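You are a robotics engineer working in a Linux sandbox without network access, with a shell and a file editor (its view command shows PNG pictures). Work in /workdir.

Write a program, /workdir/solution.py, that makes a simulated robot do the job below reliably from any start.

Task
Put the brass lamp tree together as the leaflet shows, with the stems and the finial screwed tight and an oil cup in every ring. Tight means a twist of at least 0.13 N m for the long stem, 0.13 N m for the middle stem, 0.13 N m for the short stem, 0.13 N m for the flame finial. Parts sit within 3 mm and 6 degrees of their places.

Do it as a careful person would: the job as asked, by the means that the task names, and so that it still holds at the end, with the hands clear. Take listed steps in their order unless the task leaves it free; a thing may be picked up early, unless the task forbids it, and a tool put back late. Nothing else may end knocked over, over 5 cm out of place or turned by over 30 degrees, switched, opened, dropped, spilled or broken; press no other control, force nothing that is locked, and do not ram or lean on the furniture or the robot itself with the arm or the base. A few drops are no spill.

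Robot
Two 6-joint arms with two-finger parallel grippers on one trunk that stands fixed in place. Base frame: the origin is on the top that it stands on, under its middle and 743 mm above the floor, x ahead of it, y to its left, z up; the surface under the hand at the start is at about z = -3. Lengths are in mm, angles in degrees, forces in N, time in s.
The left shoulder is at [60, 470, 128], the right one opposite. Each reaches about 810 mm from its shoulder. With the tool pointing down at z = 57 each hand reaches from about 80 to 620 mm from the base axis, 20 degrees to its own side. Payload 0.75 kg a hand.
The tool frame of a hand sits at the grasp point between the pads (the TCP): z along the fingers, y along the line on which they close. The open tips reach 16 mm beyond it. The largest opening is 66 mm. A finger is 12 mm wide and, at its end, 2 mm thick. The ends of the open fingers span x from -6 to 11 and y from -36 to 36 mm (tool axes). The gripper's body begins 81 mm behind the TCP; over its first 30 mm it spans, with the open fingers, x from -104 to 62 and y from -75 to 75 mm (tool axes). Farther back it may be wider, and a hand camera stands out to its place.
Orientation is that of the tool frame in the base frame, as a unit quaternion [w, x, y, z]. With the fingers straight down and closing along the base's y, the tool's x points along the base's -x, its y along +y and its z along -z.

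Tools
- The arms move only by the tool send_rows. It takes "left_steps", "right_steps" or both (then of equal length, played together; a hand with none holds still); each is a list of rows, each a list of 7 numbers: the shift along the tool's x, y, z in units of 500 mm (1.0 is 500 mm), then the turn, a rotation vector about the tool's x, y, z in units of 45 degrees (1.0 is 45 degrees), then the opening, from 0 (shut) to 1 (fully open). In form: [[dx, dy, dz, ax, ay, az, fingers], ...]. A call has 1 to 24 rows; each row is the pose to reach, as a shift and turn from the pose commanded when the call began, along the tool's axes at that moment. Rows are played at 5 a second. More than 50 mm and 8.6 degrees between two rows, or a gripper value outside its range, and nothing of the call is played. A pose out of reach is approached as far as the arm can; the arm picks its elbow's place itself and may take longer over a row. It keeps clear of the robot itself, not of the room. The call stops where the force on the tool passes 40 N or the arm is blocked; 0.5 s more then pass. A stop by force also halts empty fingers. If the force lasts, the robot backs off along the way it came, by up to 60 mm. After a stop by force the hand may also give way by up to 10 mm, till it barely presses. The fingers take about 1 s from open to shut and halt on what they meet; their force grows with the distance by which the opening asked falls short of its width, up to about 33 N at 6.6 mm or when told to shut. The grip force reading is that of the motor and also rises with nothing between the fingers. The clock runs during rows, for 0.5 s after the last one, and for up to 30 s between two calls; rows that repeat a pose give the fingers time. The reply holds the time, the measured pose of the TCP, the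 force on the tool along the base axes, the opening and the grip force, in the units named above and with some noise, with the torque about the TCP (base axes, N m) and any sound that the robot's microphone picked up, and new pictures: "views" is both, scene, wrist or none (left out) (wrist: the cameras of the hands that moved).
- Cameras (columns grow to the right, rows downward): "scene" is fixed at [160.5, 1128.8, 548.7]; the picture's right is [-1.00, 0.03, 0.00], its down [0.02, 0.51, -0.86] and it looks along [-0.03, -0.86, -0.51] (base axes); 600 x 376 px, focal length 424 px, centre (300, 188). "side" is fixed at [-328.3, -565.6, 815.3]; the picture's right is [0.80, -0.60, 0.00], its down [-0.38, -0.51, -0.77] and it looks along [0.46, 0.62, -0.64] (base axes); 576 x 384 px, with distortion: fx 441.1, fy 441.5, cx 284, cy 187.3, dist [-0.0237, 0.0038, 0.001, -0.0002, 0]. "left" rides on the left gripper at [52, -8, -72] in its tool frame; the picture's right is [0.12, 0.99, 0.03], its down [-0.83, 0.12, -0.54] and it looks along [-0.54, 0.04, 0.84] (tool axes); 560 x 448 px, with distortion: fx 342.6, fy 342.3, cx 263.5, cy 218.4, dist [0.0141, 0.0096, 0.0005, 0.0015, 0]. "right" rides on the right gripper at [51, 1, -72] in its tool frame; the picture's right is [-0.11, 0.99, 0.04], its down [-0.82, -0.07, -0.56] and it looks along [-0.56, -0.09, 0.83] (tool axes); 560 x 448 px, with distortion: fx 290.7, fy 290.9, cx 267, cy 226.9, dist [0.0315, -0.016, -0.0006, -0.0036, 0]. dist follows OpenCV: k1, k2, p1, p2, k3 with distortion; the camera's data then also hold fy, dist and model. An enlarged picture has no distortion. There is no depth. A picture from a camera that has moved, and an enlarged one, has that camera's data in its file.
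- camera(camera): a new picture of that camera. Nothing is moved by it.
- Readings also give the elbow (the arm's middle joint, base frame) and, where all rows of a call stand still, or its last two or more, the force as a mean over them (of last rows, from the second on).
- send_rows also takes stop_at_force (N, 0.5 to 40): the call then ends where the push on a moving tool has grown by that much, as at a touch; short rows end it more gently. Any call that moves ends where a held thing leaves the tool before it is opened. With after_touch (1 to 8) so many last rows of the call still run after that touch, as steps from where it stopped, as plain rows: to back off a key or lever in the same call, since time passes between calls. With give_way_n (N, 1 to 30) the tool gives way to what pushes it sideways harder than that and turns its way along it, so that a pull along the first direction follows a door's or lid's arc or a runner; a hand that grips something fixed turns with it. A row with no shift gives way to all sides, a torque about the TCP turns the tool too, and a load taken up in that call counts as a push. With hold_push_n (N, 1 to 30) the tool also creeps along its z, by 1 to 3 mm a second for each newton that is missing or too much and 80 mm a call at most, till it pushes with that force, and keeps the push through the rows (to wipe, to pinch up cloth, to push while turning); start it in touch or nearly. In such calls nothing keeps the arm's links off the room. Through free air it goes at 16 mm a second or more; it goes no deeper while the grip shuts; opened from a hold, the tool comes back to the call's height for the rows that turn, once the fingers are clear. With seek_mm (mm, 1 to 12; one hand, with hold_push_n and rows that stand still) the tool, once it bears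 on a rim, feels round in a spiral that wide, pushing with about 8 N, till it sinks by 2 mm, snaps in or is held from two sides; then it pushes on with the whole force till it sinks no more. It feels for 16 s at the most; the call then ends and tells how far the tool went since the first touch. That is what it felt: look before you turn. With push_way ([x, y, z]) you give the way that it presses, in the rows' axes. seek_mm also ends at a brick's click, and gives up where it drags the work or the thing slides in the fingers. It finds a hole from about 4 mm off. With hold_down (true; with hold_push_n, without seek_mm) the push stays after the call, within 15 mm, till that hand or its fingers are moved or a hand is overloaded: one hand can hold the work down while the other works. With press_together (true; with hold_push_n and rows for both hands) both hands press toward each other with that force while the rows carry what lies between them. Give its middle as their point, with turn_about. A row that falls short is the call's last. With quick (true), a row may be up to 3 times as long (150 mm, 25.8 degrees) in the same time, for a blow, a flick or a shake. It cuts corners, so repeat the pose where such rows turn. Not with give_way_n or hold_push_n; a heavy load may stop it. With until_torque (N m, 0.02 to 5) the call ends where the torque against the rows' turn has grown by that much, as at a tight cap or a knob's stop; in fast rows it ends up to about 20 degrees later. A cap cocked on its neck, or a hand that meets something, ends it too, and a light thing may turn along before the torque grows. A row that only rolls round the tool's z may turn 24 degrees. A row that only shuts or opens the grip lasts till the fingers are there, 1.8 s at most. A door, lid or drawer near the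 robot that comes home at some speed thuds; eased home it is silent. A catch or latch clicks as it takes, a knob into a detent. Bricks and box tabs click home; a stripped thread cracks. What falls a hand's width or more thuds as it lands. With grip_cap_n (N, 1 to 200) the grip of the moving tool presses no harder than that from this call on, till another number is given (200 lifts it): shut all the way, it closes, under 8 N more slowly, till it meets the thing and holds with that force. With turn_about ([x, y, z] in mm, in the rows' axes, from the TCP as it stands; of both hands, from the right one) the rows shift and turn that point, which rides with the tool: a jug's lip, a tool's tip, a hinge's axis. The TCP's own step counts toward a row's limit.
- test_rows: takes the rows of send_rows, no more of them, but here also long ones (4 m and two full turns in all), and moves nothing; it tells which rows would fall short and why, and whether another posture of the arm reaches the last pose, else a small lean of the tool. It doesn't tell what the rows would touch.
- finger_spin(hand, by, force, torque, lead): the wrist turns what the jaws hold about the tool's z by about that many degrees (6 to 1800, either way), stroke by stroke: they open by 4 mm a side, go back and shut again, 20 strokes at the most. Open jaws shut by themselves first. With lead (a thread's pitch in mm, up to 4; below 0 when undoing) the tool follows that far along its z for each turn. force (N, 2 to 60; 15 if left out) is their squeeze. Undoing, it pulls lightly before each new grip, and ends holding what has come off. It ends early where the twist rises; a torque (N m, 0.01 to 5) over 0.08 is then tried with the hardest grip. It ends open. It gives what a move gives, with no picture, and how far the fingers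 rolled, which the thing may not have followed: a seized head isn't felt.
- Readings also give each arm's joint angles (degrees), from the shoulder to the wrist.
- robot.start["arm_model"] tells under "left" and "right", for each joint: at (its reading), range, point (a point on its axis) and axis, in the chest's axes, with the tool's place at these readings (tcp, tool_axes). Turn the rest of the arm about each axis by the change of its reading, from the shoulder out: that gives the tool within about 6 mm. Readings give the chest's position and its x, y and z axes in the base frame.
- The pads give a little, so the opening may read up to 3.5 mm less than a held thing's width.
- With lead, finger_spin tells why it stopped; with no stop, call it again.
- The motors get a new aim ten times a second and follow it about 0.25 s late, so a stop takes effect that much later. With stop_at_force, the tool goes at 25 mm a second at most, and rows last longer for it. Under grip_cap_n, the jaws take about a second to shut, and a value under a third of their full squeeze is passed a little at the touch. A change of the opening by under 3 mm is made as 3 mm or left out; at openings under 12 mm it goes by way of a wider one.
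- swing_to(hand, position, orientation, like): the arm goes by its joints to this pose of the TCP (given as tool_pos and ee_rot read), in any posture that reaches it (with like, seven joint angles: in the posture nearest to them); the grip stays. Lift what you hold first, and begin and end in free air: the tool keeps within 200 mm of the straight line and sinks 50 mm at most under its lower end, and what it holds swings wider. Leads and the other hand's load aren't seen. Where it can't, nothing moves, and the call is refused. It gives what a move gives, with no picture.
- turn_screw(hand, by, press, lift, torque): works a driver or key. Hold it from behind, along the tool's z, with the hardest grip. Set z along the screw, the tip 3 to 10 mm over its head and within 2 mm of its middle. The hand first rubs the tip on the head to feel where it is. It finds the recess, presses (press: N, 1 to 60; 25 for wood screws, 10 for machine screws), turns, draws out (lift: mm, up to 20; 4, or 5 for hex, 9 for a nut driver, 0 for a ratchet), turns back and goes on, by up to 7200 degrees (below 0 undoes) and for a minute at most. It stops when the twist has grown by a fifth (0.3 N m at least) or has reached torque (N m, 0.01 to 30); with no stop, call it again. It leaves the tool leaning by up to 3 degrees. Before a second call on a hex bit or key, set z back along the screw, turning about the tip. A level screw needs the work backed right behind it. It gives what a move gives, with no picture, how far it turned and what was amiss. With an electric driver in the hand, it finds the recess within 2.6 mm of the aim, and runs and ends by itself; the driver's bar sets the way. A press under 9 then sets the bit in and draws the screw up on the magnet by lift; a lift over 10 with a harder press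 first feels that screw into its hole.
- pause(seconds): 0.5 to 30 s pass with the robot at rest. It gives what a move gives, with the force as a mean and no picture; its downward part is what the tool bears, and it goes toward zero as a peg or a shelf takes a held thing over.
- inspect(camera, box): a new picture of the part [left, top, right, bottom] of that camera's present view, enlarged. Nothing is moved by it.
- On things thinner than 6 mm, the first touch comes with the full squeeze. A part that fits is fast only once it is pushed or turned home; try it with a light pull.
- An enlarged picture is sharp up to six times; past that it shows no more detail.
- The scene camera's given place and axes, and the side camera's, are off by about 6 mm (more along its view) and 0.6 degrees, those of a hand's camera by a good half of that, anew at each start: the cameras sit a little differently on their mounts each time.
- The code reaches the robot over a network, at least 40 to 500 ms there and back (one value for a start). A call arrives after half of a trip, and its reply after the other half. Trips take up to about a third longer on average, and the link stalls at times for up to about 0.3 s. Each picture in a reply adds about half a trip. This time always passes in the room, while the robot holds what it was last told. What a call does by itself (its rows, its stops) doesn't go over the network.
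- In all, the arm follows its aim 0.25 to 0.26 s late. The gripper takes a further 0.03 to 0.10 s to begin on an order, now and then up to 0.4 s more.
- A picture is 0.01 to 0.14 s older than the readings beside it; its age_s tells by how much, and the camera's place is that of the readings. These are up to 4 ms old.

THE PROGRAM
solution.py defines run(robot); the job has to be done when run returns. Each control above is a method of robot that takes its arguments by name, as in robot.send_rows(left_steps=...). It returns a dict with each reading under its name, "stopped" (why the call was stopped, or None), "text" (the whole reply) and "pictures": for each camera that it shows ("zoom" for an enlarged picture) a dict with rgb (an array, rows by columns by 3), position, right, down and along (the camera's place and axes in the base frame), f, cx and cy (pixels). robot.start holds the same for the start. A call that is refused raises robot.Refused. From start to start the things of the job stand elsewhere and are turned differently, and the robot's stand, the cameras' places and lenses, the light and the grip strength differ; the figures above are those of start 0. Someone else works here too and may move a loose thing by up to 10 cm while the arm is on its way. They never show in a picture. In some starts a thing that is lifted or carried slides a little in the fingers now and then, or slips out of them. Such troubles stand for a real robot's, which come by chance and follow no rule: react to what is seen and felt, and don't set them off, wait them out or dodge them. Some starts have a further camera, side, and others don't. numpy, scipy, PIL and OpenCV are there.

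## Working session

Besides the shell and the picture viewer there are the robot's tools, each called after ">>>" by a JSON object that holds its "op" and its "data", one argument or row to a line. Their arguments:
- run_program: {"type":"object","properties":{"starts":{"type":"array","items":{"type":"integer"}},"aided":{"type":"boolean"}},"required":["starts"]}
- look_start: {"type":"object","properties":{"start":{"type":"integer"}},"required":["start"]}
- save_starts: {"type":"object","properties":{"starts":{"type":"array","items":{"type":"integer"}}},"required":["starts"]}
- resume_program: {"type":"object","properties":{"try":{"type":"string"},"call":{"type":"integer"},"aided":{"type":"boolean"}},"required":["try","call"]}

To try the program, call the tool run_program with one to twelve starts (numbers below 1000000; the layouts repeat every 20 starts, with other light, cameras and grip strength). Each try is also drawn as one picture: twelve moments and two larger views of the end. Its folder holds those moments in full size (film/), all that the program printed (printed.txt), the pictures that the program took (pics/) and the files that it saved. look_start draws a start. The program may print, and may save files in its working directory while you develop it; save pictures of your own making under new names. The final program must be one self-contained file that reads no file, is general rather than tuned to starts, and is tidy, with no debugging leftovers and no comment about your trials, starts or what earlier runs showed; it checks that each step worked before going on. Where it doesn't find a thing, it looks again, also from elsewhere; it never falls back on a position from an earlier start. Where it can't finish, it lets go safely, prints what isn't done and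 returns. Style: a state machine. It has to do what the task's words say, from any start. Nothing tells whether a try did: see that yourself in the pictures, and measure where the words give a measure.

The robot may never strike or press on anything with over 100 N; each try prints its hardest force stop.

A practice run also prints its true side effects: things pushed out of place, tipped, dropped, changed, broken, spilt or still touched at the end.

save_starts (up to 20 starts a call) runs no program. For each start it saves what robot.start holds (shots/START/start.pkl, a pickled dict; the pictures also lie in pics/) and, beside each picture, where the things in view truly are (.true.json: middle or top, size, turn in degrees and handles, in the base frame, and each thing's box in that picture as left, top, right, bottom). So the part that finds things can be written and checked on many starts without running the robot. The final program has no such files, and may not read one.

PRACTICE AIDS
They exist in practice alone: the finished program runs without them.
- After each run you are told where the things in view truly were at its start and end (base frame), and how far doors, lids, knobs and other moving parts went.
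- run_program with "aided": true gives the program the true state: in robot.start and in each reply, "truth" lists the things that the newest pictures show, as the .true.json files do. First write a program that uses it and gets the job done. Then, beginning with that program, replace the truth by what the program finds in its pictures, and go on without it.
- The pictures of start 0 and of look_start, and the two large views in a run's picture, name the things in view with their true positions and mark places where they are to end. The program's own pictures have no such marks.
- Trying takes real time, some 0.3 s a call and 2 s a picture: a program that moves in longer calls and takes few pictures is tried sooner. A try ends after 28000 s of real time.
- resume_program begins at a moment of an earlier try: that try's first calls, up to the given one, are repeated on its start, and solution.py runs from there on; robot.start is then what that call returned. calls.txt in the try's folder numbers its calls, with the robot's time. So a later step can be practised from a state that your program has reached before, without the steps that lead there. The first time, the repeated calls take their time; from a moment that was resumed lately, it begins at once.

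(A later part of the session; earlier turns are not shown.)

```bash
cd /workdir && cat src/h_hand.py
```

```text
# --------------------------------------------------------------------------------------
# What a hand does with the parts; each skill raises Trouble where it does not work out
# --------------------------------------------------------------------------------------

SEEN = 0.5      # least quality of a match close to where the part is expected
HOVER = 42      # how high over its seat a part is brought
# Where to try a hole, in mm from where it was seen, along the tool's axes.
TRIES = [(0, 0), (0, 0), (2, 0), (-2, 0), (0, 2), (0, -2), (0, 0)]
# N m beyond the wrist's friction. The middle stem gets the most, so that it stays put under the parts above.
TORQUES = {LONG_STEM: 0.25, MIDDLE_STEM: 0.33, SHORT_STEM: 0.23, FINIAL: 0.23}


class Hand:
    def __init__(self, world, arm):
        self.world, self.arm = world, arm
        self.idle_twists = [0.14] * 3   # what the wrist reads while a part turns freely

    # Getting about and looking

    def travel(self, tool):
        self.arm.follow(Planner(self.world, self.arm).route(self.arm.reach(tool)))

    def park(self):
        rest = pose([230, 1.1 * self.arm.shoulder[1], 290], DOWN)
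        if norm((self.arm.here() - rest)[:3, 3]) > 30:
            self.travel(rest)

    def measure(self, thing):
        """The frame of a loose part, from a close look."""
        world, arm = self.world, self.arm
        view, match = world.match(arm, thing.part, world.frame_of(thing), 14)
        if match.quality < GOOD:
            world.things.remove(thing)
            raise Trouble(f"the {thing.part.name} is not where it was")
        if thing.perch is not None:
            return world.fused(arm, view, thing.part, thing.perch, match, [10] * 6)
        world.add(arm, view.q, thing, match)
        world.adjust()
        return world.fused(arm, view, thing.part, world.frame_of(thing), match, (10, 10, .7, .2, .2, 20))

    def by_its_hole(self, part, frame, covers=()):
        """The frame of a wide part, made good by a close look at its middle."""
        if part.radius > 25 and part is not FOOT:
            view, match = self.world.match(self.arm, part, frame, 5, covers, circle(15, part.seat))
            if match.quality > SEEN:
                return self.world.fused(self.arm, view, part, frame, match, (3, 3, 3, .2, .2, .2))
        return frame

    def covers(self, load):
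        """The parts that may hide this part of the lamp."""
        held = [Load(arm.load.part, arm.here() @ arm.load.frame) for arm in self.world.arms if arm.load]
        return held + [other for other in self.world.lamp if other.frame[2, 3] > load.frame[2, 3] + 1]

    def see_on_lamp(self, load, distance, spread=(50, 50, 1, .2, .2, 10)):
        """The frame of a part of the lamp as it shows now, or None."""
        view, match = self.world.match(self.arm, *load, distance, self.covers(load))
        return self.world.fused(self.arm, view, *load, match, spread) if match.quality > SEEN else None

    def locate(self, carrier):
        """Correct the lamp's place by the part that is to carry the next one."""
        world, arm = self.world, self.arm
        rise = 0.3 if carrier.part is COLLAR else 3     # the collar's round outline tells little of its height
        frame = self.see_on_lamp(carrier, 8, (15, 15, rise, .2, .2, 10))
        if frame is None:
            raise Trouble("the lamp is not where it was")
        if arm.load and arm.load.part not in CUPS:
            frame = self.by_its_hole(carrier.part, frame, self.covers(carrier))
        world.shift_lamp((frame - carrier.frame)[:3, 3])
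        if carrier.part.rings:
            world.turn_tier(carrier.part, heading(frame[:3, 0]) - heading(carrier.frame[:3, 0]))

    def find_lamp(self):
        """Correct the lamp's place and the turn of its crosses from a view of the whole."""
        world, view = self.world, self.arm.picture()
        for load, distance in ((world.top(), 12), (world.lamp[0], 110)):
            frame = self.see_on_lamp(load, distance)
            if frame is not None:
                world.shift_lamp((frame - load.frame)[:3, 3] * [1, 1, 0])
                break
        for cross in world.on_lamp(*TIERS):
            world.turn_tier(cross.part, world.rough_heading(view, self.arm.camera(view), cross.part))

    def see_cups(self, cross):
        """Turn a cross exactly as its cups show it; tells for each cup whether it shows in its ring."""
        cups = self.world.on_lamp(TIERS[cross])
        frames = [self.see_on_lamp(cup, 8) for cup in cups]
        places = [[cup.frame[:2, 3], frame[:2, 3]] for cup, frame in zip(cups, frames) if frame is not None]
        if len(places) > 1:
            before, seen = ((places - np.mean(places, axis=0)) @ [1, 1j]).T
            self.world.turn_tier(cross, np.angle(seen @ before.conj(), deg=True))
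        return [frame is not None for frame in frames]

    def check_load(self):
        """See how the part lies in the fingers, where it may slide at any time."""
        world, arm, part = self.world, self.arm, self.arm.load.part
        frame = arm.here() @ arm.load.frame
        view, match = world.match(arm, part, frame, 7)
        if match.quality < SEEN:
            raise Trouble(f"the {part.name} has slipped")
        frame = self.by_its_hole(part, world.fused(arm, view, part, frame, match, [5] * 6))
        arm.load = Load(part, inverse(arm.tool(view.q)) @ frame)

    # Taking and putting down

    def holding(self, frame, rise=0.0):
        """The tool pose that holds the part so far above this frame."""
        return shifted(frame @ inverse(self.arm.load.frame), rise * UP)

    def height_over(self, frame):
        return (self.arm.here() @ self.arm.load.frame - frame)[2, 3]

    def clasp(self, move):
        """Shut the fingers on the thing; gives its frame."""
        world, arm, part = self.world, self.arm, move.thing.part
        width, arm.opening = move.grip.width * world.scale, OPEN
        self.travel(world.frame_of(move.thing) @ move.grasp @ BACK_OFF)
        frame = self.measure(move.thing)
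        tool = frame @ move.grasp
        near = tool @ pose([0, 0, -16])
        arm.opening = min(width + (8 if part is CROWN else 16), OPEN)
        arm.line(near, 8)
        arm.settle(near, PAD, 1.2, 3)
        arm.line(tool, 5)
        arm.settle(tool, PAD, 1.2 if move.grip.lean else 0.6)
        arm.grip(0)
        world.things.remove(move.thing)
        if not -6 < arm.width - width < 3:
            raise Trouble(f"the fingers missed the {part.name}")
        return frame

    def pick(self, move):
        arm, frame = self.arm, self.clasp(move)
        arm.load = Load(move.thing.part, inverse(arm.here()) @ frame)
        arm.line(self.holding(frame, 45), 12)
        self.check_load()

    def withdraw(self):
        """Let go and back off."""
        arm, tool = self.arm, self.arm.here()
        arm.grip(arm.width + (8 if arm.load and arm.load.part is CROWN else 16))
        arm.load = None
        arm.line(tool @ BACK_OFF, 12)
        arm.grip(OPEN)

    def set_down(self, frame):
        """Where the part cannot be made out in the fingers, it is put down as it was last seen."""
        arm = self.arm
        self.travel(self.holding(frame, 40))
        with contextlib.suppress(Trouble):
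            self.check_load()
        arm.line(self.holding(frame, 7))
        arm.line(self.holding(frame, -2), 3, pressing=True)
        thing = thing_at(arm.load.part, arm.here() @ arm.load.frame)
        self.world.things.append(thing)
        self.withdraw()
        self.measure(thing)

    def get_free(self):
        """Put down or let go of whatever the hand still holds."""
        world, arm = self.world, self.arm
        if arm.load:
            arm.grip(0)
        if arm.load and arm.width > 4:
            if norm(arm.here()[:2, 3] - world.site) < 120 or arm.here()[2, 3] < 60:
                arm.line(shifted(arm.here(), 45 * UP), 8)
            self.set_down(Errand(world, thing_at(arm.load.part, arm.here() @ arm.load.frame)).resting_place(arm))
        elif arm.opening < OPEN:
            self.withdraw()

    def drag(self, move):
        """The foot is too heavy to lift: slide it by its stud."""
        arm, frame = self.arm, self.clasp(move)
        in_hand = inverse(arm.here()) @ frame
        way = (move.target - frame)[:3, 3] * [1, 1, 0]
        arm.line(shifted(arm.here(), way + 10 * unit(way) + 5 * UP), 4, pressing=True)
        arm.line(arm.here(), 4)
        self.world.things.append(thing_at(FOOT, arm.here() @ in_hand))
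        self.withdraw()

    def swing_tier(self, move):
        """Turn a loose cross by one of its cups."""
        arm, frame = self.arm, self.clasp(move)
        goal = move.target @ inverse(move.thing.perch) @ arm.here()
        arm.line(goal, 3)
        arm.settle(goal, PAD, 0.6, 3)
        self.withdraw()

    # Putting parts on the lamp

    def line_up(self, target, rise, miss):
        """Look at the part and at the lamp, and hold the one just over its seat on the other."""
        world, arm, part = self.world, self.arm, self.arm.load.part
        if part is DISH:
            self.travel(self.holding(target, rise + 18))
            self.check_load()
        else:
            self.travel(Planner(world, arm).past_load(self.holding(target, HOVER), apply(target, circle(18))))
            self.check_load()
            self.locate(world.carrier(part))
            target = min(world.seats(part), key=lambda seat: norm((seat - target) * [20, 20, 20, 1]))
            arm.line(self.holding(target, HOVER - 5))
        over = self.holding(target, rise) @ pose([*miss, 0])
        if part in SCREWED and slant(over) < 176:
            raise Trouble(f"the {part.name} sits askew in the fingers")
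        arm.line(over, 8)
        arm.settle(over, arm.load.frame[:3, 3])
        return target

    def sink(self, target, depth):
        """Lower a part that slips into its place; tells whether it gets there."""
        arm = self.arm
        arm.press(arm.load.frame[:3, 3], self.height_over(target) - depth + 11)
        if self.height_over(target) > depth - 4.5:
            return False
        if depth > 11:
            arm.line(self.holding(target, -3), 5, pressing=True)
        return self.height_over(target) < 6

    def put_on(self, target):
        """Set the part over its stud or into its ring, feeling for the hole if it does not go in at once."""
        arm, part = self.arm, self.arm.load.part
        depth, fit_in = self.world.depth(part), self.catch_thread if part in SCREWED else self.sink
        for miss in TRIES:
            target = self.line_up(target, depth + 4, miss)
            if fit_in(target, depth):
                self.world.lamp.append(Load(part, target.copy()))
                return
            arm.line(shifted(arm.here(), (depth + 16 - self.height_over(target)) * UP), 8)
        raise Trouble(f"the {part.name} does not go into its place")

    # Screwing

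    def sweep(self):
        """How far the wrist may roll either way before the camera's bracket nears the forearm."""
        return 135 if self.arm.q[4] > 100 else 160

    def catch_thread(self, target, depth):
        """Press the part on and give it its first turn; tells whether it then holds against a light pull."""
        arm = self.arm
        arm.press(arm.load.frame[:3, 3], self.height_over(target) - depth + 8)
        arm.roll(self.sweep() - arm.q[5], 14)
        low = arm.here()
        arm.line(shifted(low, 9 * UP), 3, pressing=True)
        caught = (arm.here() - low)[2, 3] < 2.5
        arm.line(low, 3, pressing=True)
        return caught

    def regrip(self, angle):
        """Open, roll the wrist to this angle and take the top part anew; gives its height over its seat."""
        world, arm = self.world, self.arm
        part, seat = world.top()
        arm.load = None
        arm.grip(max(SCREWED[part].width, 25) + 14)
        arm.roll(angle - arm.q[5], 22)
        frame = self.see_on_lamp(world.top(), 9, (8, 8, 8, .2, .2, 10))
        if frame is None:
            raise Trouble(f"the {part.name} is not on its stud")
        turn = arm.here()[:3, :3]
        middle = apply(frame, SCREWED[part].height * world.scale * UP)
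        tool = pose(middle, turn_onto(turn[:, 2], -UP) @ turn) @ pose(-ON_AXIS)
        arm.aim = arm.q
        arm.line(tool, 4)
        arm.settle(tool, ON_AXIS, 0.8, 2)
        arm.grip(0)
        return frame[2, 3] - seat[2, 3]

    def twist(self):
        """One stroke, step by step; gives the turn at which the top part resists enough, or None."""
        arm, part = self.arm, self.world.top().part
        turned, felt, strain = 0, TORQUES[part], 0.0
        while turned < 2 * self.sweep() - 8:
            step = 3 if felt > 0.05 else 8
            arm.roll(step, step)
            if arm.width < 12:
                raise Trouble(f"the fingers slipped off the {part.name}")
            turned, felt = turned + step, arm.twist - np.median(self.idle_twists)
            strain = max(0.0, strain + felt - 0.14)     # it builds up, too, where the whole lamp turns along
            if felt > TORQUES[part] or strain > 0.4:
                return turned
            if felt < 0.07:
                self.idle_twists.append(arm.twist)
        return None

    def run_down(self, quick_strokes):
        """Turn the top part down its thread until it bears on its seat."""
        for stroke in range(14):
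            if self.regrip(-self.sweep()) > 2.9 and stroke < quick_strokes:
                self.arm.roll(2 * self.sweep(), 14)
            elif self.twist():
                return
        raise Trouble(f"the {self.world.top().part.name} does not run down")

    def tighten(self):
        """The parts below settle under the first twists, so repeat them until the top part stays put."""
        part, firm = self.world.top().part, 0
        for _ in range(12):
            self.regrip(-self.sweep())
            turned = self.twist()
            firm = firm + 1 if turned and turned <= 15 else 0
            if firm > (part is LONG_STEM):
                return
        raise Trouble(f"the {part.name} does not get tight")
```

```bash
cd /workdir && cat src/i_job.py
```

```text
# --------------------------------------------------------------------------------------
# The job: each state does its work and returns the next state
# --------------------------------------------------------------------------------------

# Points on the left half of the table whose views cover it; the right half mirrors them.
SURVEY = [(280, 110), (480, 110), (80, 130), (120, 290), (300, 370), (500, 370), (470, 630), (270, 620), (90, 670)]
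PATIENCE = 12   # how often a state may come round for one part before the job is given up


class Job:
    def __init__(self, robot):
        self.robot, self.world = robot, World(robot)
        self.hands = [Hand(self.world, arm) for arm in self.world.arms]
        self.hand = self.hands[0]
        self.move = NO_MOVE
        self.tight = set()
        self.clue = np.array([250.0, 0.0])      # where a missing part is most likely to be
        self.sides = itertools.count(0, 100)    # every new look is from another side
        self.visits = collections.Counter()     # how often each state has been entered at each step

    def run(self):
        state = self.survey
        while state:
            visit = state, len(self.world.lamp)
            self.visits[visit] += 1
            try:
                state = state() if self.visits[visit] <= PATIENCE else self.finish()
            except (Trouble, self.robot.Refused) as trouble:
                print("Trouble:", trouble)
                state = self.recover

    def use(self, arm):
        """Work with this arm, the other one out of its way."""
        if arm is None:
            raise Trouble("no arm can make the next move")
        for hand in self.hands:
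            if hand.arm is not arm:
                self.hand = hand
                hand.park()
        self.hand = self.hands[self.world.arms.index(arm)]
        return self.hand

    def look(self, point, distance, side=None, steepness=78):
        """Bring the camera that has the better view to bear on a point; tells whether one can."""
        side = next(self.sides) if side is None else side
        views = {arm: Planner(self.world, arm).viewpoint(np.asarray(point, float), distance, side, steepness)
                 for arm in self.world.arms}
        arm = min(views, key=lambda each: views[each].cost + 15 * (each is not self.hand.arm))
        if views[arm].frame is not None:
            self.use(arm).travel(views[arm].frame)
        return views[arm].frame is not None

    # Finding the parts

    def survey(self):
        for arm in self.world.arms:
            arm.line(pose([*arm.here()[:2, 3] * [0.9, 1] + [0, arm.shoulder[1] / 12], 290], DOWN), 30)
        for arm in self.world.arms:
            for k, (x, y) in enumerate(SURVEY):
                point = np.array([x, y * np.sign(arm.shoulder[1]), 0])
                tool = Planner(self.world, arm).viewpoint(point, 400, 130 * k, 78).frame
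                if tool is not None:
                    self.use(arm).travel(tool)
                    self.world.scan(arm, repeats=2)
        return self.search

    def search(self):
        """Look for the parts that are not accounted for: where there was doubt, on the lamp, and everywhere."""
        world, cleared = self.world, [(0, 0)]
        self.clear_up_doubts(cleared)
        if world.lamp and norm(self.clue - world.site) < 130:
            self.search_lamp(cleared)
        grid = [np.array([x, side * y, 0]) for side in (1, -1) for x, y in SURVEY]
        for point in sorted(grid, key=lambda spot: norm(spot[:2] - self.clue)):
            if world.missing() and self.look(point, 330):
                world.scan(self.hand.arm)
                self.clear_up_doubts(cleared)
        if world.lamp:
            self.search_lamp(cleared)
        if world.missing():
            raise Trouble("not found: " + ", ".join(part.name for part in world.missing()))
        world.doubts = []
        return self.choose if world.lamp else self.choose_site

    def clear_up_doubts(self, cleared):
        """Look closely at the brass that has not been recognised."""
        world = self.world
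        while world.missing() and len(cleared) < 25:
            known = np.array([thing.place[:2] for thing in world.things] + cleared)
            world.doubts = [spot for spot in world.doubts if norm(known - spot[:2], axis=1).min() > 25]
            if not world.doubts:
                return
            point = min(world.doubts, key=lambda spot: norm(spot[:2] - self.clue))
            cleared.append(point[:2])
            if self.look(point, 300):
                world.scan(self.hand.arm, repeats=0 if world.lamp else 1, thorough=bool(world.lamp))

    def search_lamp(self, cleared):
        """Look in between the arms of the large cross: on the seat, in the drip dish and on the foot."""
        world = self.world
        first = sum(heading(cross.frame[:3, 0]) for cross in world.on_lamp(LARGE_CROSS)) + 45
        for side in first + np.arange(0, 360, 90):
            nooks = [[*(world.site + radius * direction(side)[:2]), world.table + height]
                     for radius, height in ((30, 50), (70, 22))]
            if world.missing() and self.look(nooks[0], 240, side, steepness=50):
                world.scan(self.hand.arm, thorough=True)
                for part in world.missing()[:1]:
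                    seat = [apply(self.move.target, part.middle)] if self.move.final else []
                    any(world.hunt(self.hand.arm, part, point) for point in nooks + seat)
        self.clear_up_doubts(cleared)

    # Getting the foot to where the lamp can be built

    def choose_site(self):
        """The lamp stays where its foot is, unless no arm would reach its top there."""
        world = self.world
        world.map_ground()
        foot = next(thing for thing in world.things if thing.part is FOOT)
        arm = world.nearest_arm(foot.place)
        for side in (0, 120, 240):
            tool = Planner(world, arm).viewpoint(np.append(foot.place[:2], 30), 220, side, 78).frame
            if tool is not None:
                self.use(arm).travel(tool)
                self.hand.measure(foot)
        world.site = best_site(world, foot)
        if norm(world.site - foot.place[:2]) > 1:
            return self.clear_way
        world.things.remove(foot)
        world.lamp.append(Load(FOOT, world.frame_of(foot)))
        return self.choose

    def clear_way(self):
        world = self.world
        foot = next(thing for thing in world.things if thing.part is FOOT)
        for thing in in_the_way(world, foot, world.site):
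            self.move = Errand(world, thing).aside()
            return self.pick
        goal = shifted(world.frame_of(foot), [*(world.site - foot.place[:2]), 0])
        self.move = Errand(world, foot).move(foot, [Choice(0, goal)])
        return self.drag

    def drag(self):
        self.use(self.move.arm).drag(self.move)
        return self.choose_site

    # Building

    def choose(self):
        """Find the next move towards the leaflet's next step."""
        world = self.world
        if not world.lamp:
            return self.clear_way
        if world.top().part in SCREWED.keys() - self.tight:
            return self.resume_screwing
        if not world.to_go():
            return self.finish
        part = world.to_go()[0]
        for thing in world.things if part in (DISH, LARGE_CROSS) else ():
            if thing.part is not part and norm(thing.place[:2] - world.site) < 240:
                self.move = Errand(world, thing).before_it_is_shut_in()
                if self.move.arm:
                    return self.pick
        self.move = cheapest(Errand(world, thing).towards(world.seats(part))
                             for thing in world.things if thing.part is part)
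        return self.pick

    def pick(self):
        move = self.move
        hand = self.use(move.arm)
        if move.final and move.thing.part is DISH:      # the dish will hide the foot from this hand
            hand.travel(move.target @ move.grasp @ BACK_OFF @ BACK_OFF)
            hand.locate(self.world.top())
        hand.pick(move)
        return self.put_on if move.final else self.put_down

    def put_down(self):
        self.hand.set_down(self.move.target)
        return self.choose

    def put_on(self):
        hand, part, target = self.hand, self.move.thing.part, self.move.target
        if part in SCREWED:     # begin with the wrist rolled far back
            q = hand.arm.reach(hand.holding(target, HOVER))
            hand.put_on(target @ pose(rotation=rz(q[5] + (120 if q[4] > 100 else 145))))
            hand.run_down(quick_strokes=5 if part is FINIAL else 2)
            return self.tighten
        hand.put_on(target)
        hand.withdraw()
        return self.check

    def resume_screwing(self):
        world = self.world
        part, frame = world.top()
        hand = self.use(world.nearest_arm(world.site))
        turn = rz(heading(world.site - hand.arm.shoulder[:2])) @ DOWN
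        hand.travel(pose(apply(frame, (part.height * world.scale + 30) * UP), turn))
        hand.run_down(quick_strokes=0)
        return self.tighten

    def tighten(self):
        self.hand.tighten()
        self.tight.add(self.world.top().part)
        self.hand.withdraw()
        return self.check

    def check(self):
        """See that the last part sits where it should; look again from elsewhere before doubting it."""
        world, load, found = self.world, self.world.lamp[-1], None
        for again in range(3):
            if again:
                self.look(load.frame[:3, 3], 170, steepness=60)
            frame = self.hand.see_on_lamp(load, 12, [10] * 6)
            if frame is not None and (frame - load.frame)[2, 3] < 3.5 and slant(frame) < 5.5:
                tier_is_full = load.part is SMALL_CUP and SMALL_CUP not in world.to_go()
                return self.inspect if tier_is_full or load.part in (MIDDLE_STEM, SHORT_STEM, FINIAL) else self.choose
            found = frame if found is None else found
        if load.part in self.tight:
            self.tight.remove(load.part)
        else:
            world.take_off(load)
            world.things += [] if found is None else [thing_at(load.part, found, perched=True)]
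        raise Trouble(f"the {load.part.name} is not seated")

    def inspect(self):
        """Look at the lamp from above: where it stands, how its crosses are turned, whether the cups are in."""
        world = self.world
        crosses = [cross for cross in TIERS if world.on_lamp(cross)]
        cups = [cup for cross in crosses for cup in world.on_lamp(TIERS[cross])]
        seen = np.zeros(len(cups), bool)
        for distance in (300, 260, 220, 280):
            if self.look(world.on_lamp(FOOT, *crosses)[-1].frame[:3, 3], distance):
                self.hand.find_lamp()
                seen |= np.array([shows for cross in crosses for shows in self.hand.see_cups(cross)], bool)
                if seen.all():
                    break
        for cup in itertools.compress(cups, ~seen):
            world.take_off(cup)
        may_swing = world.to_go()[:1] == [SHORT_STEM] and self.visits[self.stagger, len(world.lamp)] < 5
        return self.stagger if may_swing and abs(world.stagger_error() + DRAG) > 1.5 else self.search

    def stagger(self):
        """Bring the arms of the small cross midway between those of the large one."""
        world, moves = self.world, []
        angle = np.clip(world.stagger_error() + DRAG, -20, 20)
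        for (part, frame), goal in zip(world.tier(SMALL_CROSS)[1:], world.tier(SMALL_CROSS, angle)[1:]):
            cup = Thing(part, 0, frame[:3, 3], perch=frame)
            moves.append(Errand(world, cup).move(cup, [Choice(0, goal.frame)]))
        move = cheapest(moves)
        hand = self.use(move.arm)
        world.things.append(move.thing)
        hand.swing_tier(move)
        world.turn_tier(SMALL_CROSS, angle)
        return self.inspect

    def recover(self):
        """Get the hand free, then find out how things stand."""
        world, arm = self.world, self.hand.arm
        self.clue = arm.here()[:2, 3]
        world.doubts.append(np.append(self.clue, 0))
        arm.shunned.append(arm.goal)
        self.hand.get_free()
        if len(world.lamp) == 1:    # a bare foot is looked for like any loose part
            world.doubts.append(world.lamp.pop().frame[:3, 3])
        if world.lamp and world.top().part in SCREWED.keys() - self.tight:
            self.look(world.top().frame[:3, 3], 170, steepness=60)
            if self.hand.see_on_lamp(world.top(), 12) is None:
                world.take_off(world.top())
        return self.inspect if world.lamp and norm(self.clue - world.site) < 250 else self.search

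    def finish(self):
        for hand in self.hands:
            for step in (hand.get_free, hand.park):
                with contextlib.suppress(Trouble, self.robot.Refused):
                    step()
        loose = [load.part for load in self.world.on_lamp(*SCREWED) if load.part not in self.tight]
        undone = [f"{part.name} not tight" for part in loose] + [f"{part.name} not on" for part in self.world.to_go()]
        print("Not done: " + ", ".join(undone) if undone else "The lamp is together.")


def run(robot):
    Job(robot).run()
```

```bash
cd /workdir && cat src/f_world.py
```

```text
# --------------------------------------------------------------------------------------
# What is known of the table: the parts on it, the lamp so far, and what else is in the way
# --------------------------------------------------------------------------------------

CELL = 20.0
GROUND = np.stack(np.meshgrid(np.arange(-240, 801, CELL), np.arange(-1000, 1001, CELL), indexing="ij"), axis=2)
LEVELS = np.arange(0.0, 241, 40)    # ground not seen to be bare may be taken up to the last of these
WALL = 900.0                        # and beside or behind the table, up to this
OWN_GROUND = 170                    # nothing but the robot and the parts stands nearer than this
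GOOD = 0.62                         # least score of a match that is believed
DRAG = 1.0                          # degrees by which tightening takes the small cross along


def posts(pieces):
    """Upright cylinders (x, y, radius, bottom, top) round these convex pieces."""
    result = np.zeros((len(pieces), 5))
    for row, piece in zip(result, pieces):
        low, high = piece.min(axis=0), piece.max(axis=0)
        row[:2] = (low + high)[:2] / 2
        row[2:] = norm(piece[:, :2] - row[:2], axis=1).max(), low[2], high[2]
    return result


def clearance(balls, cylinders):
    """The least gap between any ball and any cylinder, up to 40 mm."""
    x, y, radius, bottom, top = cylinders.T
    low, high = (balls[:, :3] - balls[:, 3:]).min(axis=0) - 40, (balls[:, :3] + balls[:, 3:]).max(axis=0) + 40
    near = (x + radius > low[0]) & (x - radius < high[0]) & (y + radius > low[1]) & (y - radius < high[1])
    x, y, radius, bottom, top = cylinders[near & (top > low[2])].T
    beside = np.hypot(balls[:, :1] - x, balls[:, 1:2] - y) - radius
    above = np.maximum(balls[:, 2:3] - top, bottom - balls[:, 2:3])
    gaps = np.where((beside > 0) & (above > 0), np.hypot(beside, above), np.maximum(beside, above))
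    return float((gaps - balls[:, 3:]).min(initial=40))


def on_level(view, camera, pixels, height):
    """Where the rays of these pixels meet a level plane."""
    rays = view.rays(pixels) @ camera[:3, :3].T
    return camera[:3, 3] + rays * (height - camera[2, 3]) / np.minimum(rays[:, 2:], -0.05)


def pixels_of(mask, stride=1):
    return np.argwhere(mask[::stride, ::stride])[:, ::-1] * stride


def best_of(scored, count):
    return sorted(scored, key=lambda entry: -entry[0])[:count]


class World(Calibration):
    def __init__(self, robot):
        self.arms = [Arm(robot, "left"), Arm(robot, "right")]
        super().__init__(self.arms)
        self.things = []
        self.lamp = []      # Loads: the parts that are in place, with their frames in the room
        self.doubts = []    # places of brass that has not been recognised
        self.site = None    # where the lamp is to stand
        self.overviews = []
        self.heights = np.full(GROUND.shape[:2], LEVELS[-1])

    def nearest_arm(self, point):
        return min(self.arms, key=lambda arm: norm(arm.shoulder[:2] - point[:2]))

    def pieces_of(self, loads):
        return [piece for part, frame in loads for piece in placed(frame, part.pieces, self.scale)]

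    def known(self, but=None):
        """All the parts whose place is known."""
        return self.lamp + [Load(thing.part, self.frame_of(thing)) for thing in self.things if thing is not but]

    def drawn(self, view, camera, loads, margin=0):
        """Mask of the pixels that these parts cover."""
        return view.paint(placed(inverse(camera), self.pieces_of(loads)), int(margin))

    def load_balls(self, load):
        if load is None:
            return np.zeros((0, 4))
        points = load.part.points * self.scale
        points = points[np.unique(np.rint(points / 14), axis=0, return_index=True)[1]]
        return np.column_stack([apply(load.frame, points), np.full(len(points), 2.0)])

    def table_top(self):
        """The cells within the outline of the table as far as it has been seen."""
        top, bare = np.zeros(self.heights.shape, np.uint8), pixels_of(self.heights == 0)
        return cv2.fillConvexPoly(top, cv2.convexHull(np.int32(bare)), 1) if len(bare) else top

    def elbow_room(self):
        """The cells that the arms may be over: before the robot, over the table and just beside it."""
        before = (GROUND[..., 0] < 630) & (np.abs(GROUND[..., 1]) < 650) & (GROUND[..., 0] > GROUND[0, 0, 0])
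        return before | (cv2.dilate(self.table_top(), np.ones((1, 11), np.uint8)) > 0)

    def obstacles(self, arm, but=None):
        """Cylinders round everything that this arm must not touch."""
        heights = self.heights * (GROUND[..., 0] > OWN_GROUND)
        heights[~self.elbow_room()] = WALL
        steps = heights > cv2.erode(heights, np.ones((3, 3)))
        ground = [(x, y, CELL / 2, -50, top) for (x, y), top in zip(GROUND[steps], heights[steps])]
        robot = [(0, 0, 47, -50, 55), (0, 0, 38, -50, 110), (-15, 0, 30, -50, 900), (0, 0, 2000, -50, self.table)]
        for each in self.arms:
            robot += [(*each.shoulder[:2], 76, -50, 160), (*each.shoulder[:2], 117, -50, 74)]
            if arm and each is not arm:
                robot += [(x, y, r + 10, z - r, z + r)
                          for x, y, z, r in each.balls(each.q, each.width, self.load_balls(each.load))]
        return np.vstack([np.reshape(ground + robot, (-1, 5)), posts(self.pieces_of(self.known(but)))])

    def future_lamp(self, until=FINIAL):
        """Cylinders round the room that the lamp will take when it is this part's turn."""
        cylinders, height = [np.zeros((0, 5))], self.table
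        for part in (part for part in KIT[:KIT.index(until)] if part not in CUPS):
            cylinders.append([(*self.site, (part.radius + 9) * self.scale, height - 3, height + 30)] if part.rings
                             else posts(self.pieces_of([(part, pose([*self.site, height]))])))
            height += part.seat * self.scale
        return np.vstack(cylinders)

    def to_go(self):
        """The parts that are not on the lamp yet, in the leaflet's order."""
        return [part for part in KIT for _ in range(part.count - len(self.on_lamp(part)))]

    def on_lamp(self, *parts):
        return [load for load in self.lamp if load.part in parts]

    def take_off(self, load):
        self.lamp = [other for other in self.lamp if other is not load]

    def top(self):
        """The last part on the lamp's axis."""
        return [load for load in self.lamp if load.part not in CUPS][-1]

    def carrier(self, part):
        """What this part is to sit on."""
        return self.on_lamp(KIT[KIT.index(part) - 1])[0] if part in CUPS else self.top()

    def depth(self, part):
        """How far over its seat this part meets its ring or its stud."""
        if part in CUPS:
            return part.seat * self.scale
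        tip = max(frame[2, 3] + each.height * self.scale for each, frame in self.lamp if each not in CUPS)
        return tip - self.top().frame[2, 3] - self.top().part.seat * self.scale

    def shift_lamp(self, shift):
        self.site = self.site + shift[:2]
        for load in self.lamp:
            load.frame[:3, 3] += shift

    def tier(self, cross, angle=0.0):
        """A cross and its cups as they would be, turned about the lamp's axis."""
        turn = pose([*self.site, 0], rz(angle)) @ pose([*-self.site, 0])
        return [Load(part, turn @ frame) for part, frame in self.on_lamp(cross, TIERS[cross])]

    def turn_tier(self, cross, angle):
        for load, goal in zip(self.on_lamp(cross, TIERS[cross]), self.tier(cross, angle)):
            load.frame[:] = goal.frame

    def stagger_error(self):
        """The turn of the small cross that would bring its arms midway between those of the large one."""
        large, small = (heading(load.frame[:3, 0]) for load in self.on_lamp(*TIERS))
        return wrap(large + 45 - small, 90)

    def rough_heading(self, view, camera, cross):
        """The turn of a tier that explains the most of the brass in the view."""
        below = self.drawn(view, camera, self.on_lamp(*KIT[:KIT.index(cross)]))
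        votes = (view.brass * 1 - view.bare) * ~(view.hidden | below)
        return max(range(-45, 45, 3), key=lambda angle: votes[self.drawn(view, camera, self.tier(cross, angle))].sum())

    def seats(self, part):
        """The frames in which this part may go on the lamp."""
        carrier, frame = self.carrier(part)
        face = frame[:3, 3] + carrier.seat * self.scale * UP
        if part is SMALL_CROSS:
            large = self.on_lamp(LARGE_CROSS)[0].frame
            return spun(pose(face, rz(heading(large[:3, 0]) + 45 + DRAG)), 90)
        if part not in CUPS:
            return spun(pose(face), 20)
        filled = [load.frame[:3, 3] - face for load in self.on_lamp(part)]
        rings = [frame[:3, :3] @ ring * self.scale for ring in carrier.rings]
        rings = [ring for ring in rings if all(norm(ring - cup) > 30 for cup in filled)]
        if len(filled) == 1:    # the loose cross stays level with its cups opposite each other
            rings = [min(rings, key=lambda ring: ring @ filled[0])]
        return [each for ring in rings for each in spun(pose(face + ring - part.seat * self.scale * UP), 20)]

    def missing(self):
        """The parts whose place is not known. Of too many alike, the worst matches were something else."""
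        wanted, kept = self.to_go(), []
        for thing in sorted(self.things, key=lambda thing: -thing.score):
            if thing.score > 0 and thing.part in wanted:
                wanted.remove(thing.part)
                kept.append(thing)
        self.things = kept
        return wanted

    def map_ground(self):
        self.heights[:] = LEVELS[-1]
        for arm, view in self.overviews:
            self.carve(view, arm.camera(view))

    def carve(self, view, camera):
        """Whatever shows against the bare table, or lies under a known part, is free."""
        bare = ~grown(~view.bare & ~self.drawn(view, camera, self.known(), 7), 1)
        for level in LEVELS:
            points = apply(inverse(camera), np.insert(GROUND.reshape(-1, 2), 2, self.table + level, axis=1))
            pixels = view.project(points)
            free = view.shows(pixels) & (points[:, 2] > 50) & (norm(points, axis=1) < 2 * camera[2, 3])
            free[free] = bare[tuple(np.rint(pixels[free, ::-1]).astype(int).T)]
            self.heights[free.reshape(self.heights.shape) & (self.heights > level)] = level

    def guesses(self, view, camera, mask, part, tilt):
        """How a part that rests like this might make a patch of brass: likeness, thing, frame and resting frame."""
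        pixels = pixels_of(mask, 3)
        middle = apply(self.frame_of(Thing(part, tilt, [0, 0, 0])), part.middle)
        ground = on_level(view, camera, pixels, middle[2])
        spot, order = ground.mean(axis=0), 4 if part.rings else 2
        axis = np.angle((((ground - spot) @ [1, 1j, 0]) ** order).sum(), deg=True) / order
        for yaw in axis + np.arange(0, 360, 360 if tilt % 180 == 0 else 30 if part in CUPS else 180):
            thing = Thing(part, tilt, [*(spot - rz(yaw) @ middle)[:2], yaw])
            frame = self.to_camera(camera, self.frame_of(thing))
            drawn = pixels_of(view.paint(placed(frame, part.pieces)) & ~view.hidden, 3)
            if 0.6 < len(drawn) / len(pixels) < 1.7:
                seen, meant = (unit(view.rays(each.mean(axis=0))[0]) for each in (pixels, drawn))
                distance = norm(spot - camera[:3, 3]) / self.scale
                moved = shifted(frame, distance * (seen * np.sqrt(len(drawn) / len(pixels)) - meant))
                yield likeness(view, mask, part, moved, frame), thing, moved, frame

    def identify(self, view, camera, mask):
        """The part that explains a patch of brass best: score, thing and match."""
        guesses = [guess for part in dict.fromkeys(self.to_go()) for tilt in part.tilts
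                   for guess in best_of(self.guesses(view, camera, mask, part, tilt), 2)]
        results = [(0.0, None, None)]
        for _, thing, moved, frame in best_of(guesses, 9):
            match = fit(view, thing.part, moved, (30, 18, 12, 8, 3), (20, 20, 20, 5, 5, 5))
            results.append((match.quality * likeness(view, mask, thing.part, match.frame, frame), thing, match))
        return best_of(results, 1)[0]

    def enter(self, arm, view, thing, match):
        """Note a part that has been recognised, as a new one or as one seen before."""
        for known in self.things:
            if known.part is thing.part and norm((known.place - thing.place)[:2]) < 30:
                if known.perch is not None:
                    known.score = 0.0
                elif known.tilt == thing.tilt:
                    turn = 90 * round((known.place[2] - thing.place[2]) / 90) if thing.part.rings else 0
                    known.score = max(known.score, thing.score) + thing.score / 10
                    thing, match = known, match._replace(frame=match.frame @ pose(rotation=rz(turn)))
                    break
        else:
            self.things.append(thing)
        self.add(arm, view.q, thing, match)
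        self.adjust()

    def scan(self, arm, repeats=0, thorough=False):
        """Look closely at every patch of brass in view that is not known, and at so many that are."""
        view = arm.picture()
        for thing in self.things:
            drawn = self.drawn(view, arm.camera(view), [(thing.part, self.frame_of(thing))])
            if self.site is not None and (drawn & view.bare).sum() > 0.8 * drawn.sum() > 100:
                thing.score = 0.0
        view.hidden |= self.drawn(view, arm.camera(view), self.lamp, 2)
        for mask in view.blobs(120):
            camera, pixels = arm.camera(view), pixels_of(mask)
            strange = pixels_of(mask & view.brass & ~self.drawn(view, camera, self.known(), 4))
            known = len(strange) < min(0.2 * len(pixels), 400)
            spot = on_level(view, camera, (pixels if known else strange).mean(axis=0), self.table + 12)[0]
            size = np.sqrt(len(pixels)) * apply(inverse(camera), spot)[2] / view.focal[0]
            round_it = grown(mask, 8) & ~grown(mask, 3) & ~view.hidden
            if not 15 < size < 175 or (view.bare & round_it).sum() < (0.25 if thorough else 0.5) * round_it.sum():
                continue
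            whole = view.shows(pixels_of(grown(mask, 1) & ~mask)).mean() > (0.55 if self.lamp else 0.92)
            if whole and (repeats > 0 or not known) and angle_between(camera[:3, 3] - spot, UP) < 48:
                repeats -= known
                known |= self.examine(arm, view, pixels)
            if thorough and not known and angle_between(camera[:3, 3] - spot, UP) < 48:
                known = any(self.hunt(arm, part, spot) for part in dict.fromkeys(self.missing()))
            if not known:
                self.doubts.append(spot)
        self.overviews.append((arm, view))
        if sum(sighting.linkage is arm for sighting in self.sightings) > 1:
            self.carve(view, arm.camera(view))

    def examine(self, arm, view, pixels):
        """Enlarge a patch of brass and note what it is; tells whether it was recognised."""
        box = np.concatenate([pixels.min(axis=0) - 8, pixels.max(axis=0) + 9]).clip(0, np.tile(view.size, 2))
        close = arm.picture(box)
        close.hidden |= self.drawn(close, arm.camera(close), self.lamp, close.focal[0] / 120)
        middle = close.project(view.rays(pixels.mean(axis=0)))[0]
        masks = close.blobs(0.4 * len(pixels) * (close.focal[0] / view.focal[0]) ** 2)
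        for patch in sorted(masks, key=lambda mask: norm(pixels_of(mask, 3).mean(axis=0) - middle))[:1]:
            score, thing, match = self.identify(close, arm.camera(close), patch)
            if score > GOOD:
                thing.score = score
                self.enter(arm, close, thing, match)
                return True
        return False

    def close_up(self, arm, points, distance, covers):
        """An enlarged view of these points and of this distance round them, the covering parts masked."""
        points = apply(inverse(arm.here() @ arm.eye()), points)
        pixels, size = arm.lens.project(points), arm.lens.size
        margin = 3 + distance * arm.lens.focal[0] / max(points[:, 2].max(), 50)
        view = arm.picture([*(pixels.min(axis=0) - margin).clip(0, size - 24),
                            *(pixels.max(axis=0) + margin).clip(24, size)])
        view.hidden |= self.drawn(view, arm.camera(view), covers, view.focal[0] / 150)
        return view

    def match(self, arm, part, frame, distance, covers=(), focus=None):
        """Enlarge the place where a part or its focus should be, and fit it within this distance of there."""
        points = apply(frame, self.scale * (part.points if focus is None else focus))
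        view = self.close_up(arm, points, distance, covers)
        return view, fit(view, part, slide(view, part, self.to_camera(arm.camera(view), frame), distance))

    def hunt(self, arm, part, point):
        """Where brass lies on brass, try every way that a part may lie near a point, by its edges alone."""
        covers = [load for load in self.known() if load.part not in (FOOT, DISH)]
        view = self.close_up(arm, [point], 35 + norm(part.points - part.middle, axis=1).max(), covers)
        camera, results = arm.camera(view), []
        for tilt, yaw in itertools.product(part.tilts, range(0, 90 if part.rings else 360, 15)):
            if tilt % 180 or part.rings or yaw == 0:
                frame = pose(point, rz(yaw) @ ry(tilt)) @ pose(-self.scale * part.middle)
                match = fit(view, part, slide(view, part, self.to_camera(camera, frame), 35),
                            (30, 18, 12, 8, 3), (10, 10, 20, 10, 10, 10))
                whole = view.paint(placed(match.frame, part.pieces))
                shown = (whole & ~view.hidden & ~view.bare).sum() / (whole.sum() + 1)
                results.append((match.quality * np.sqrt(shown), match.frame))
        score, frame = best_of(results, 1)[0]
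        if score > GOOD:
            self.things.append(thing_at(part, camera @ stretched(frame, self.scale), perched=True))
            self.things[-1].score = score / 2
        return score > GOOD

    def fused(self, arm, view, part, expected, match, spread):
        """The frame in the room that agrees best with a match and with what was expected."""
        camera = arm.camera(view)
        guess = self.to_camera(camera, expected)
        axes = np.kron(np.eye(2), camera[:3, :3])
        prior = axes.T @ np.diag(1 / np.square(spread, dtype=float)) @ axes
        information = trust(match)
        change = np.linalg.solve(information + prior, information @ mismatch(part, guess, match.frame))
        return camera @ stretched(nudged(guess, change), self.scale)


def likeness(view, mask, part, frame, resting):
    """How well a part in this frame covers the mask, at about the size it has on the table."""
    drawn = view.paint(placed(frame, part.pieces)) & ~view.hidden
    size = np.log(norm(frame[:3, 3]) / norm(resting[:3, 3]))
    return (drawn & mask).sum() / (drawn | mask).sum() * np.exp(-(size / 0.22) ** 2)
```

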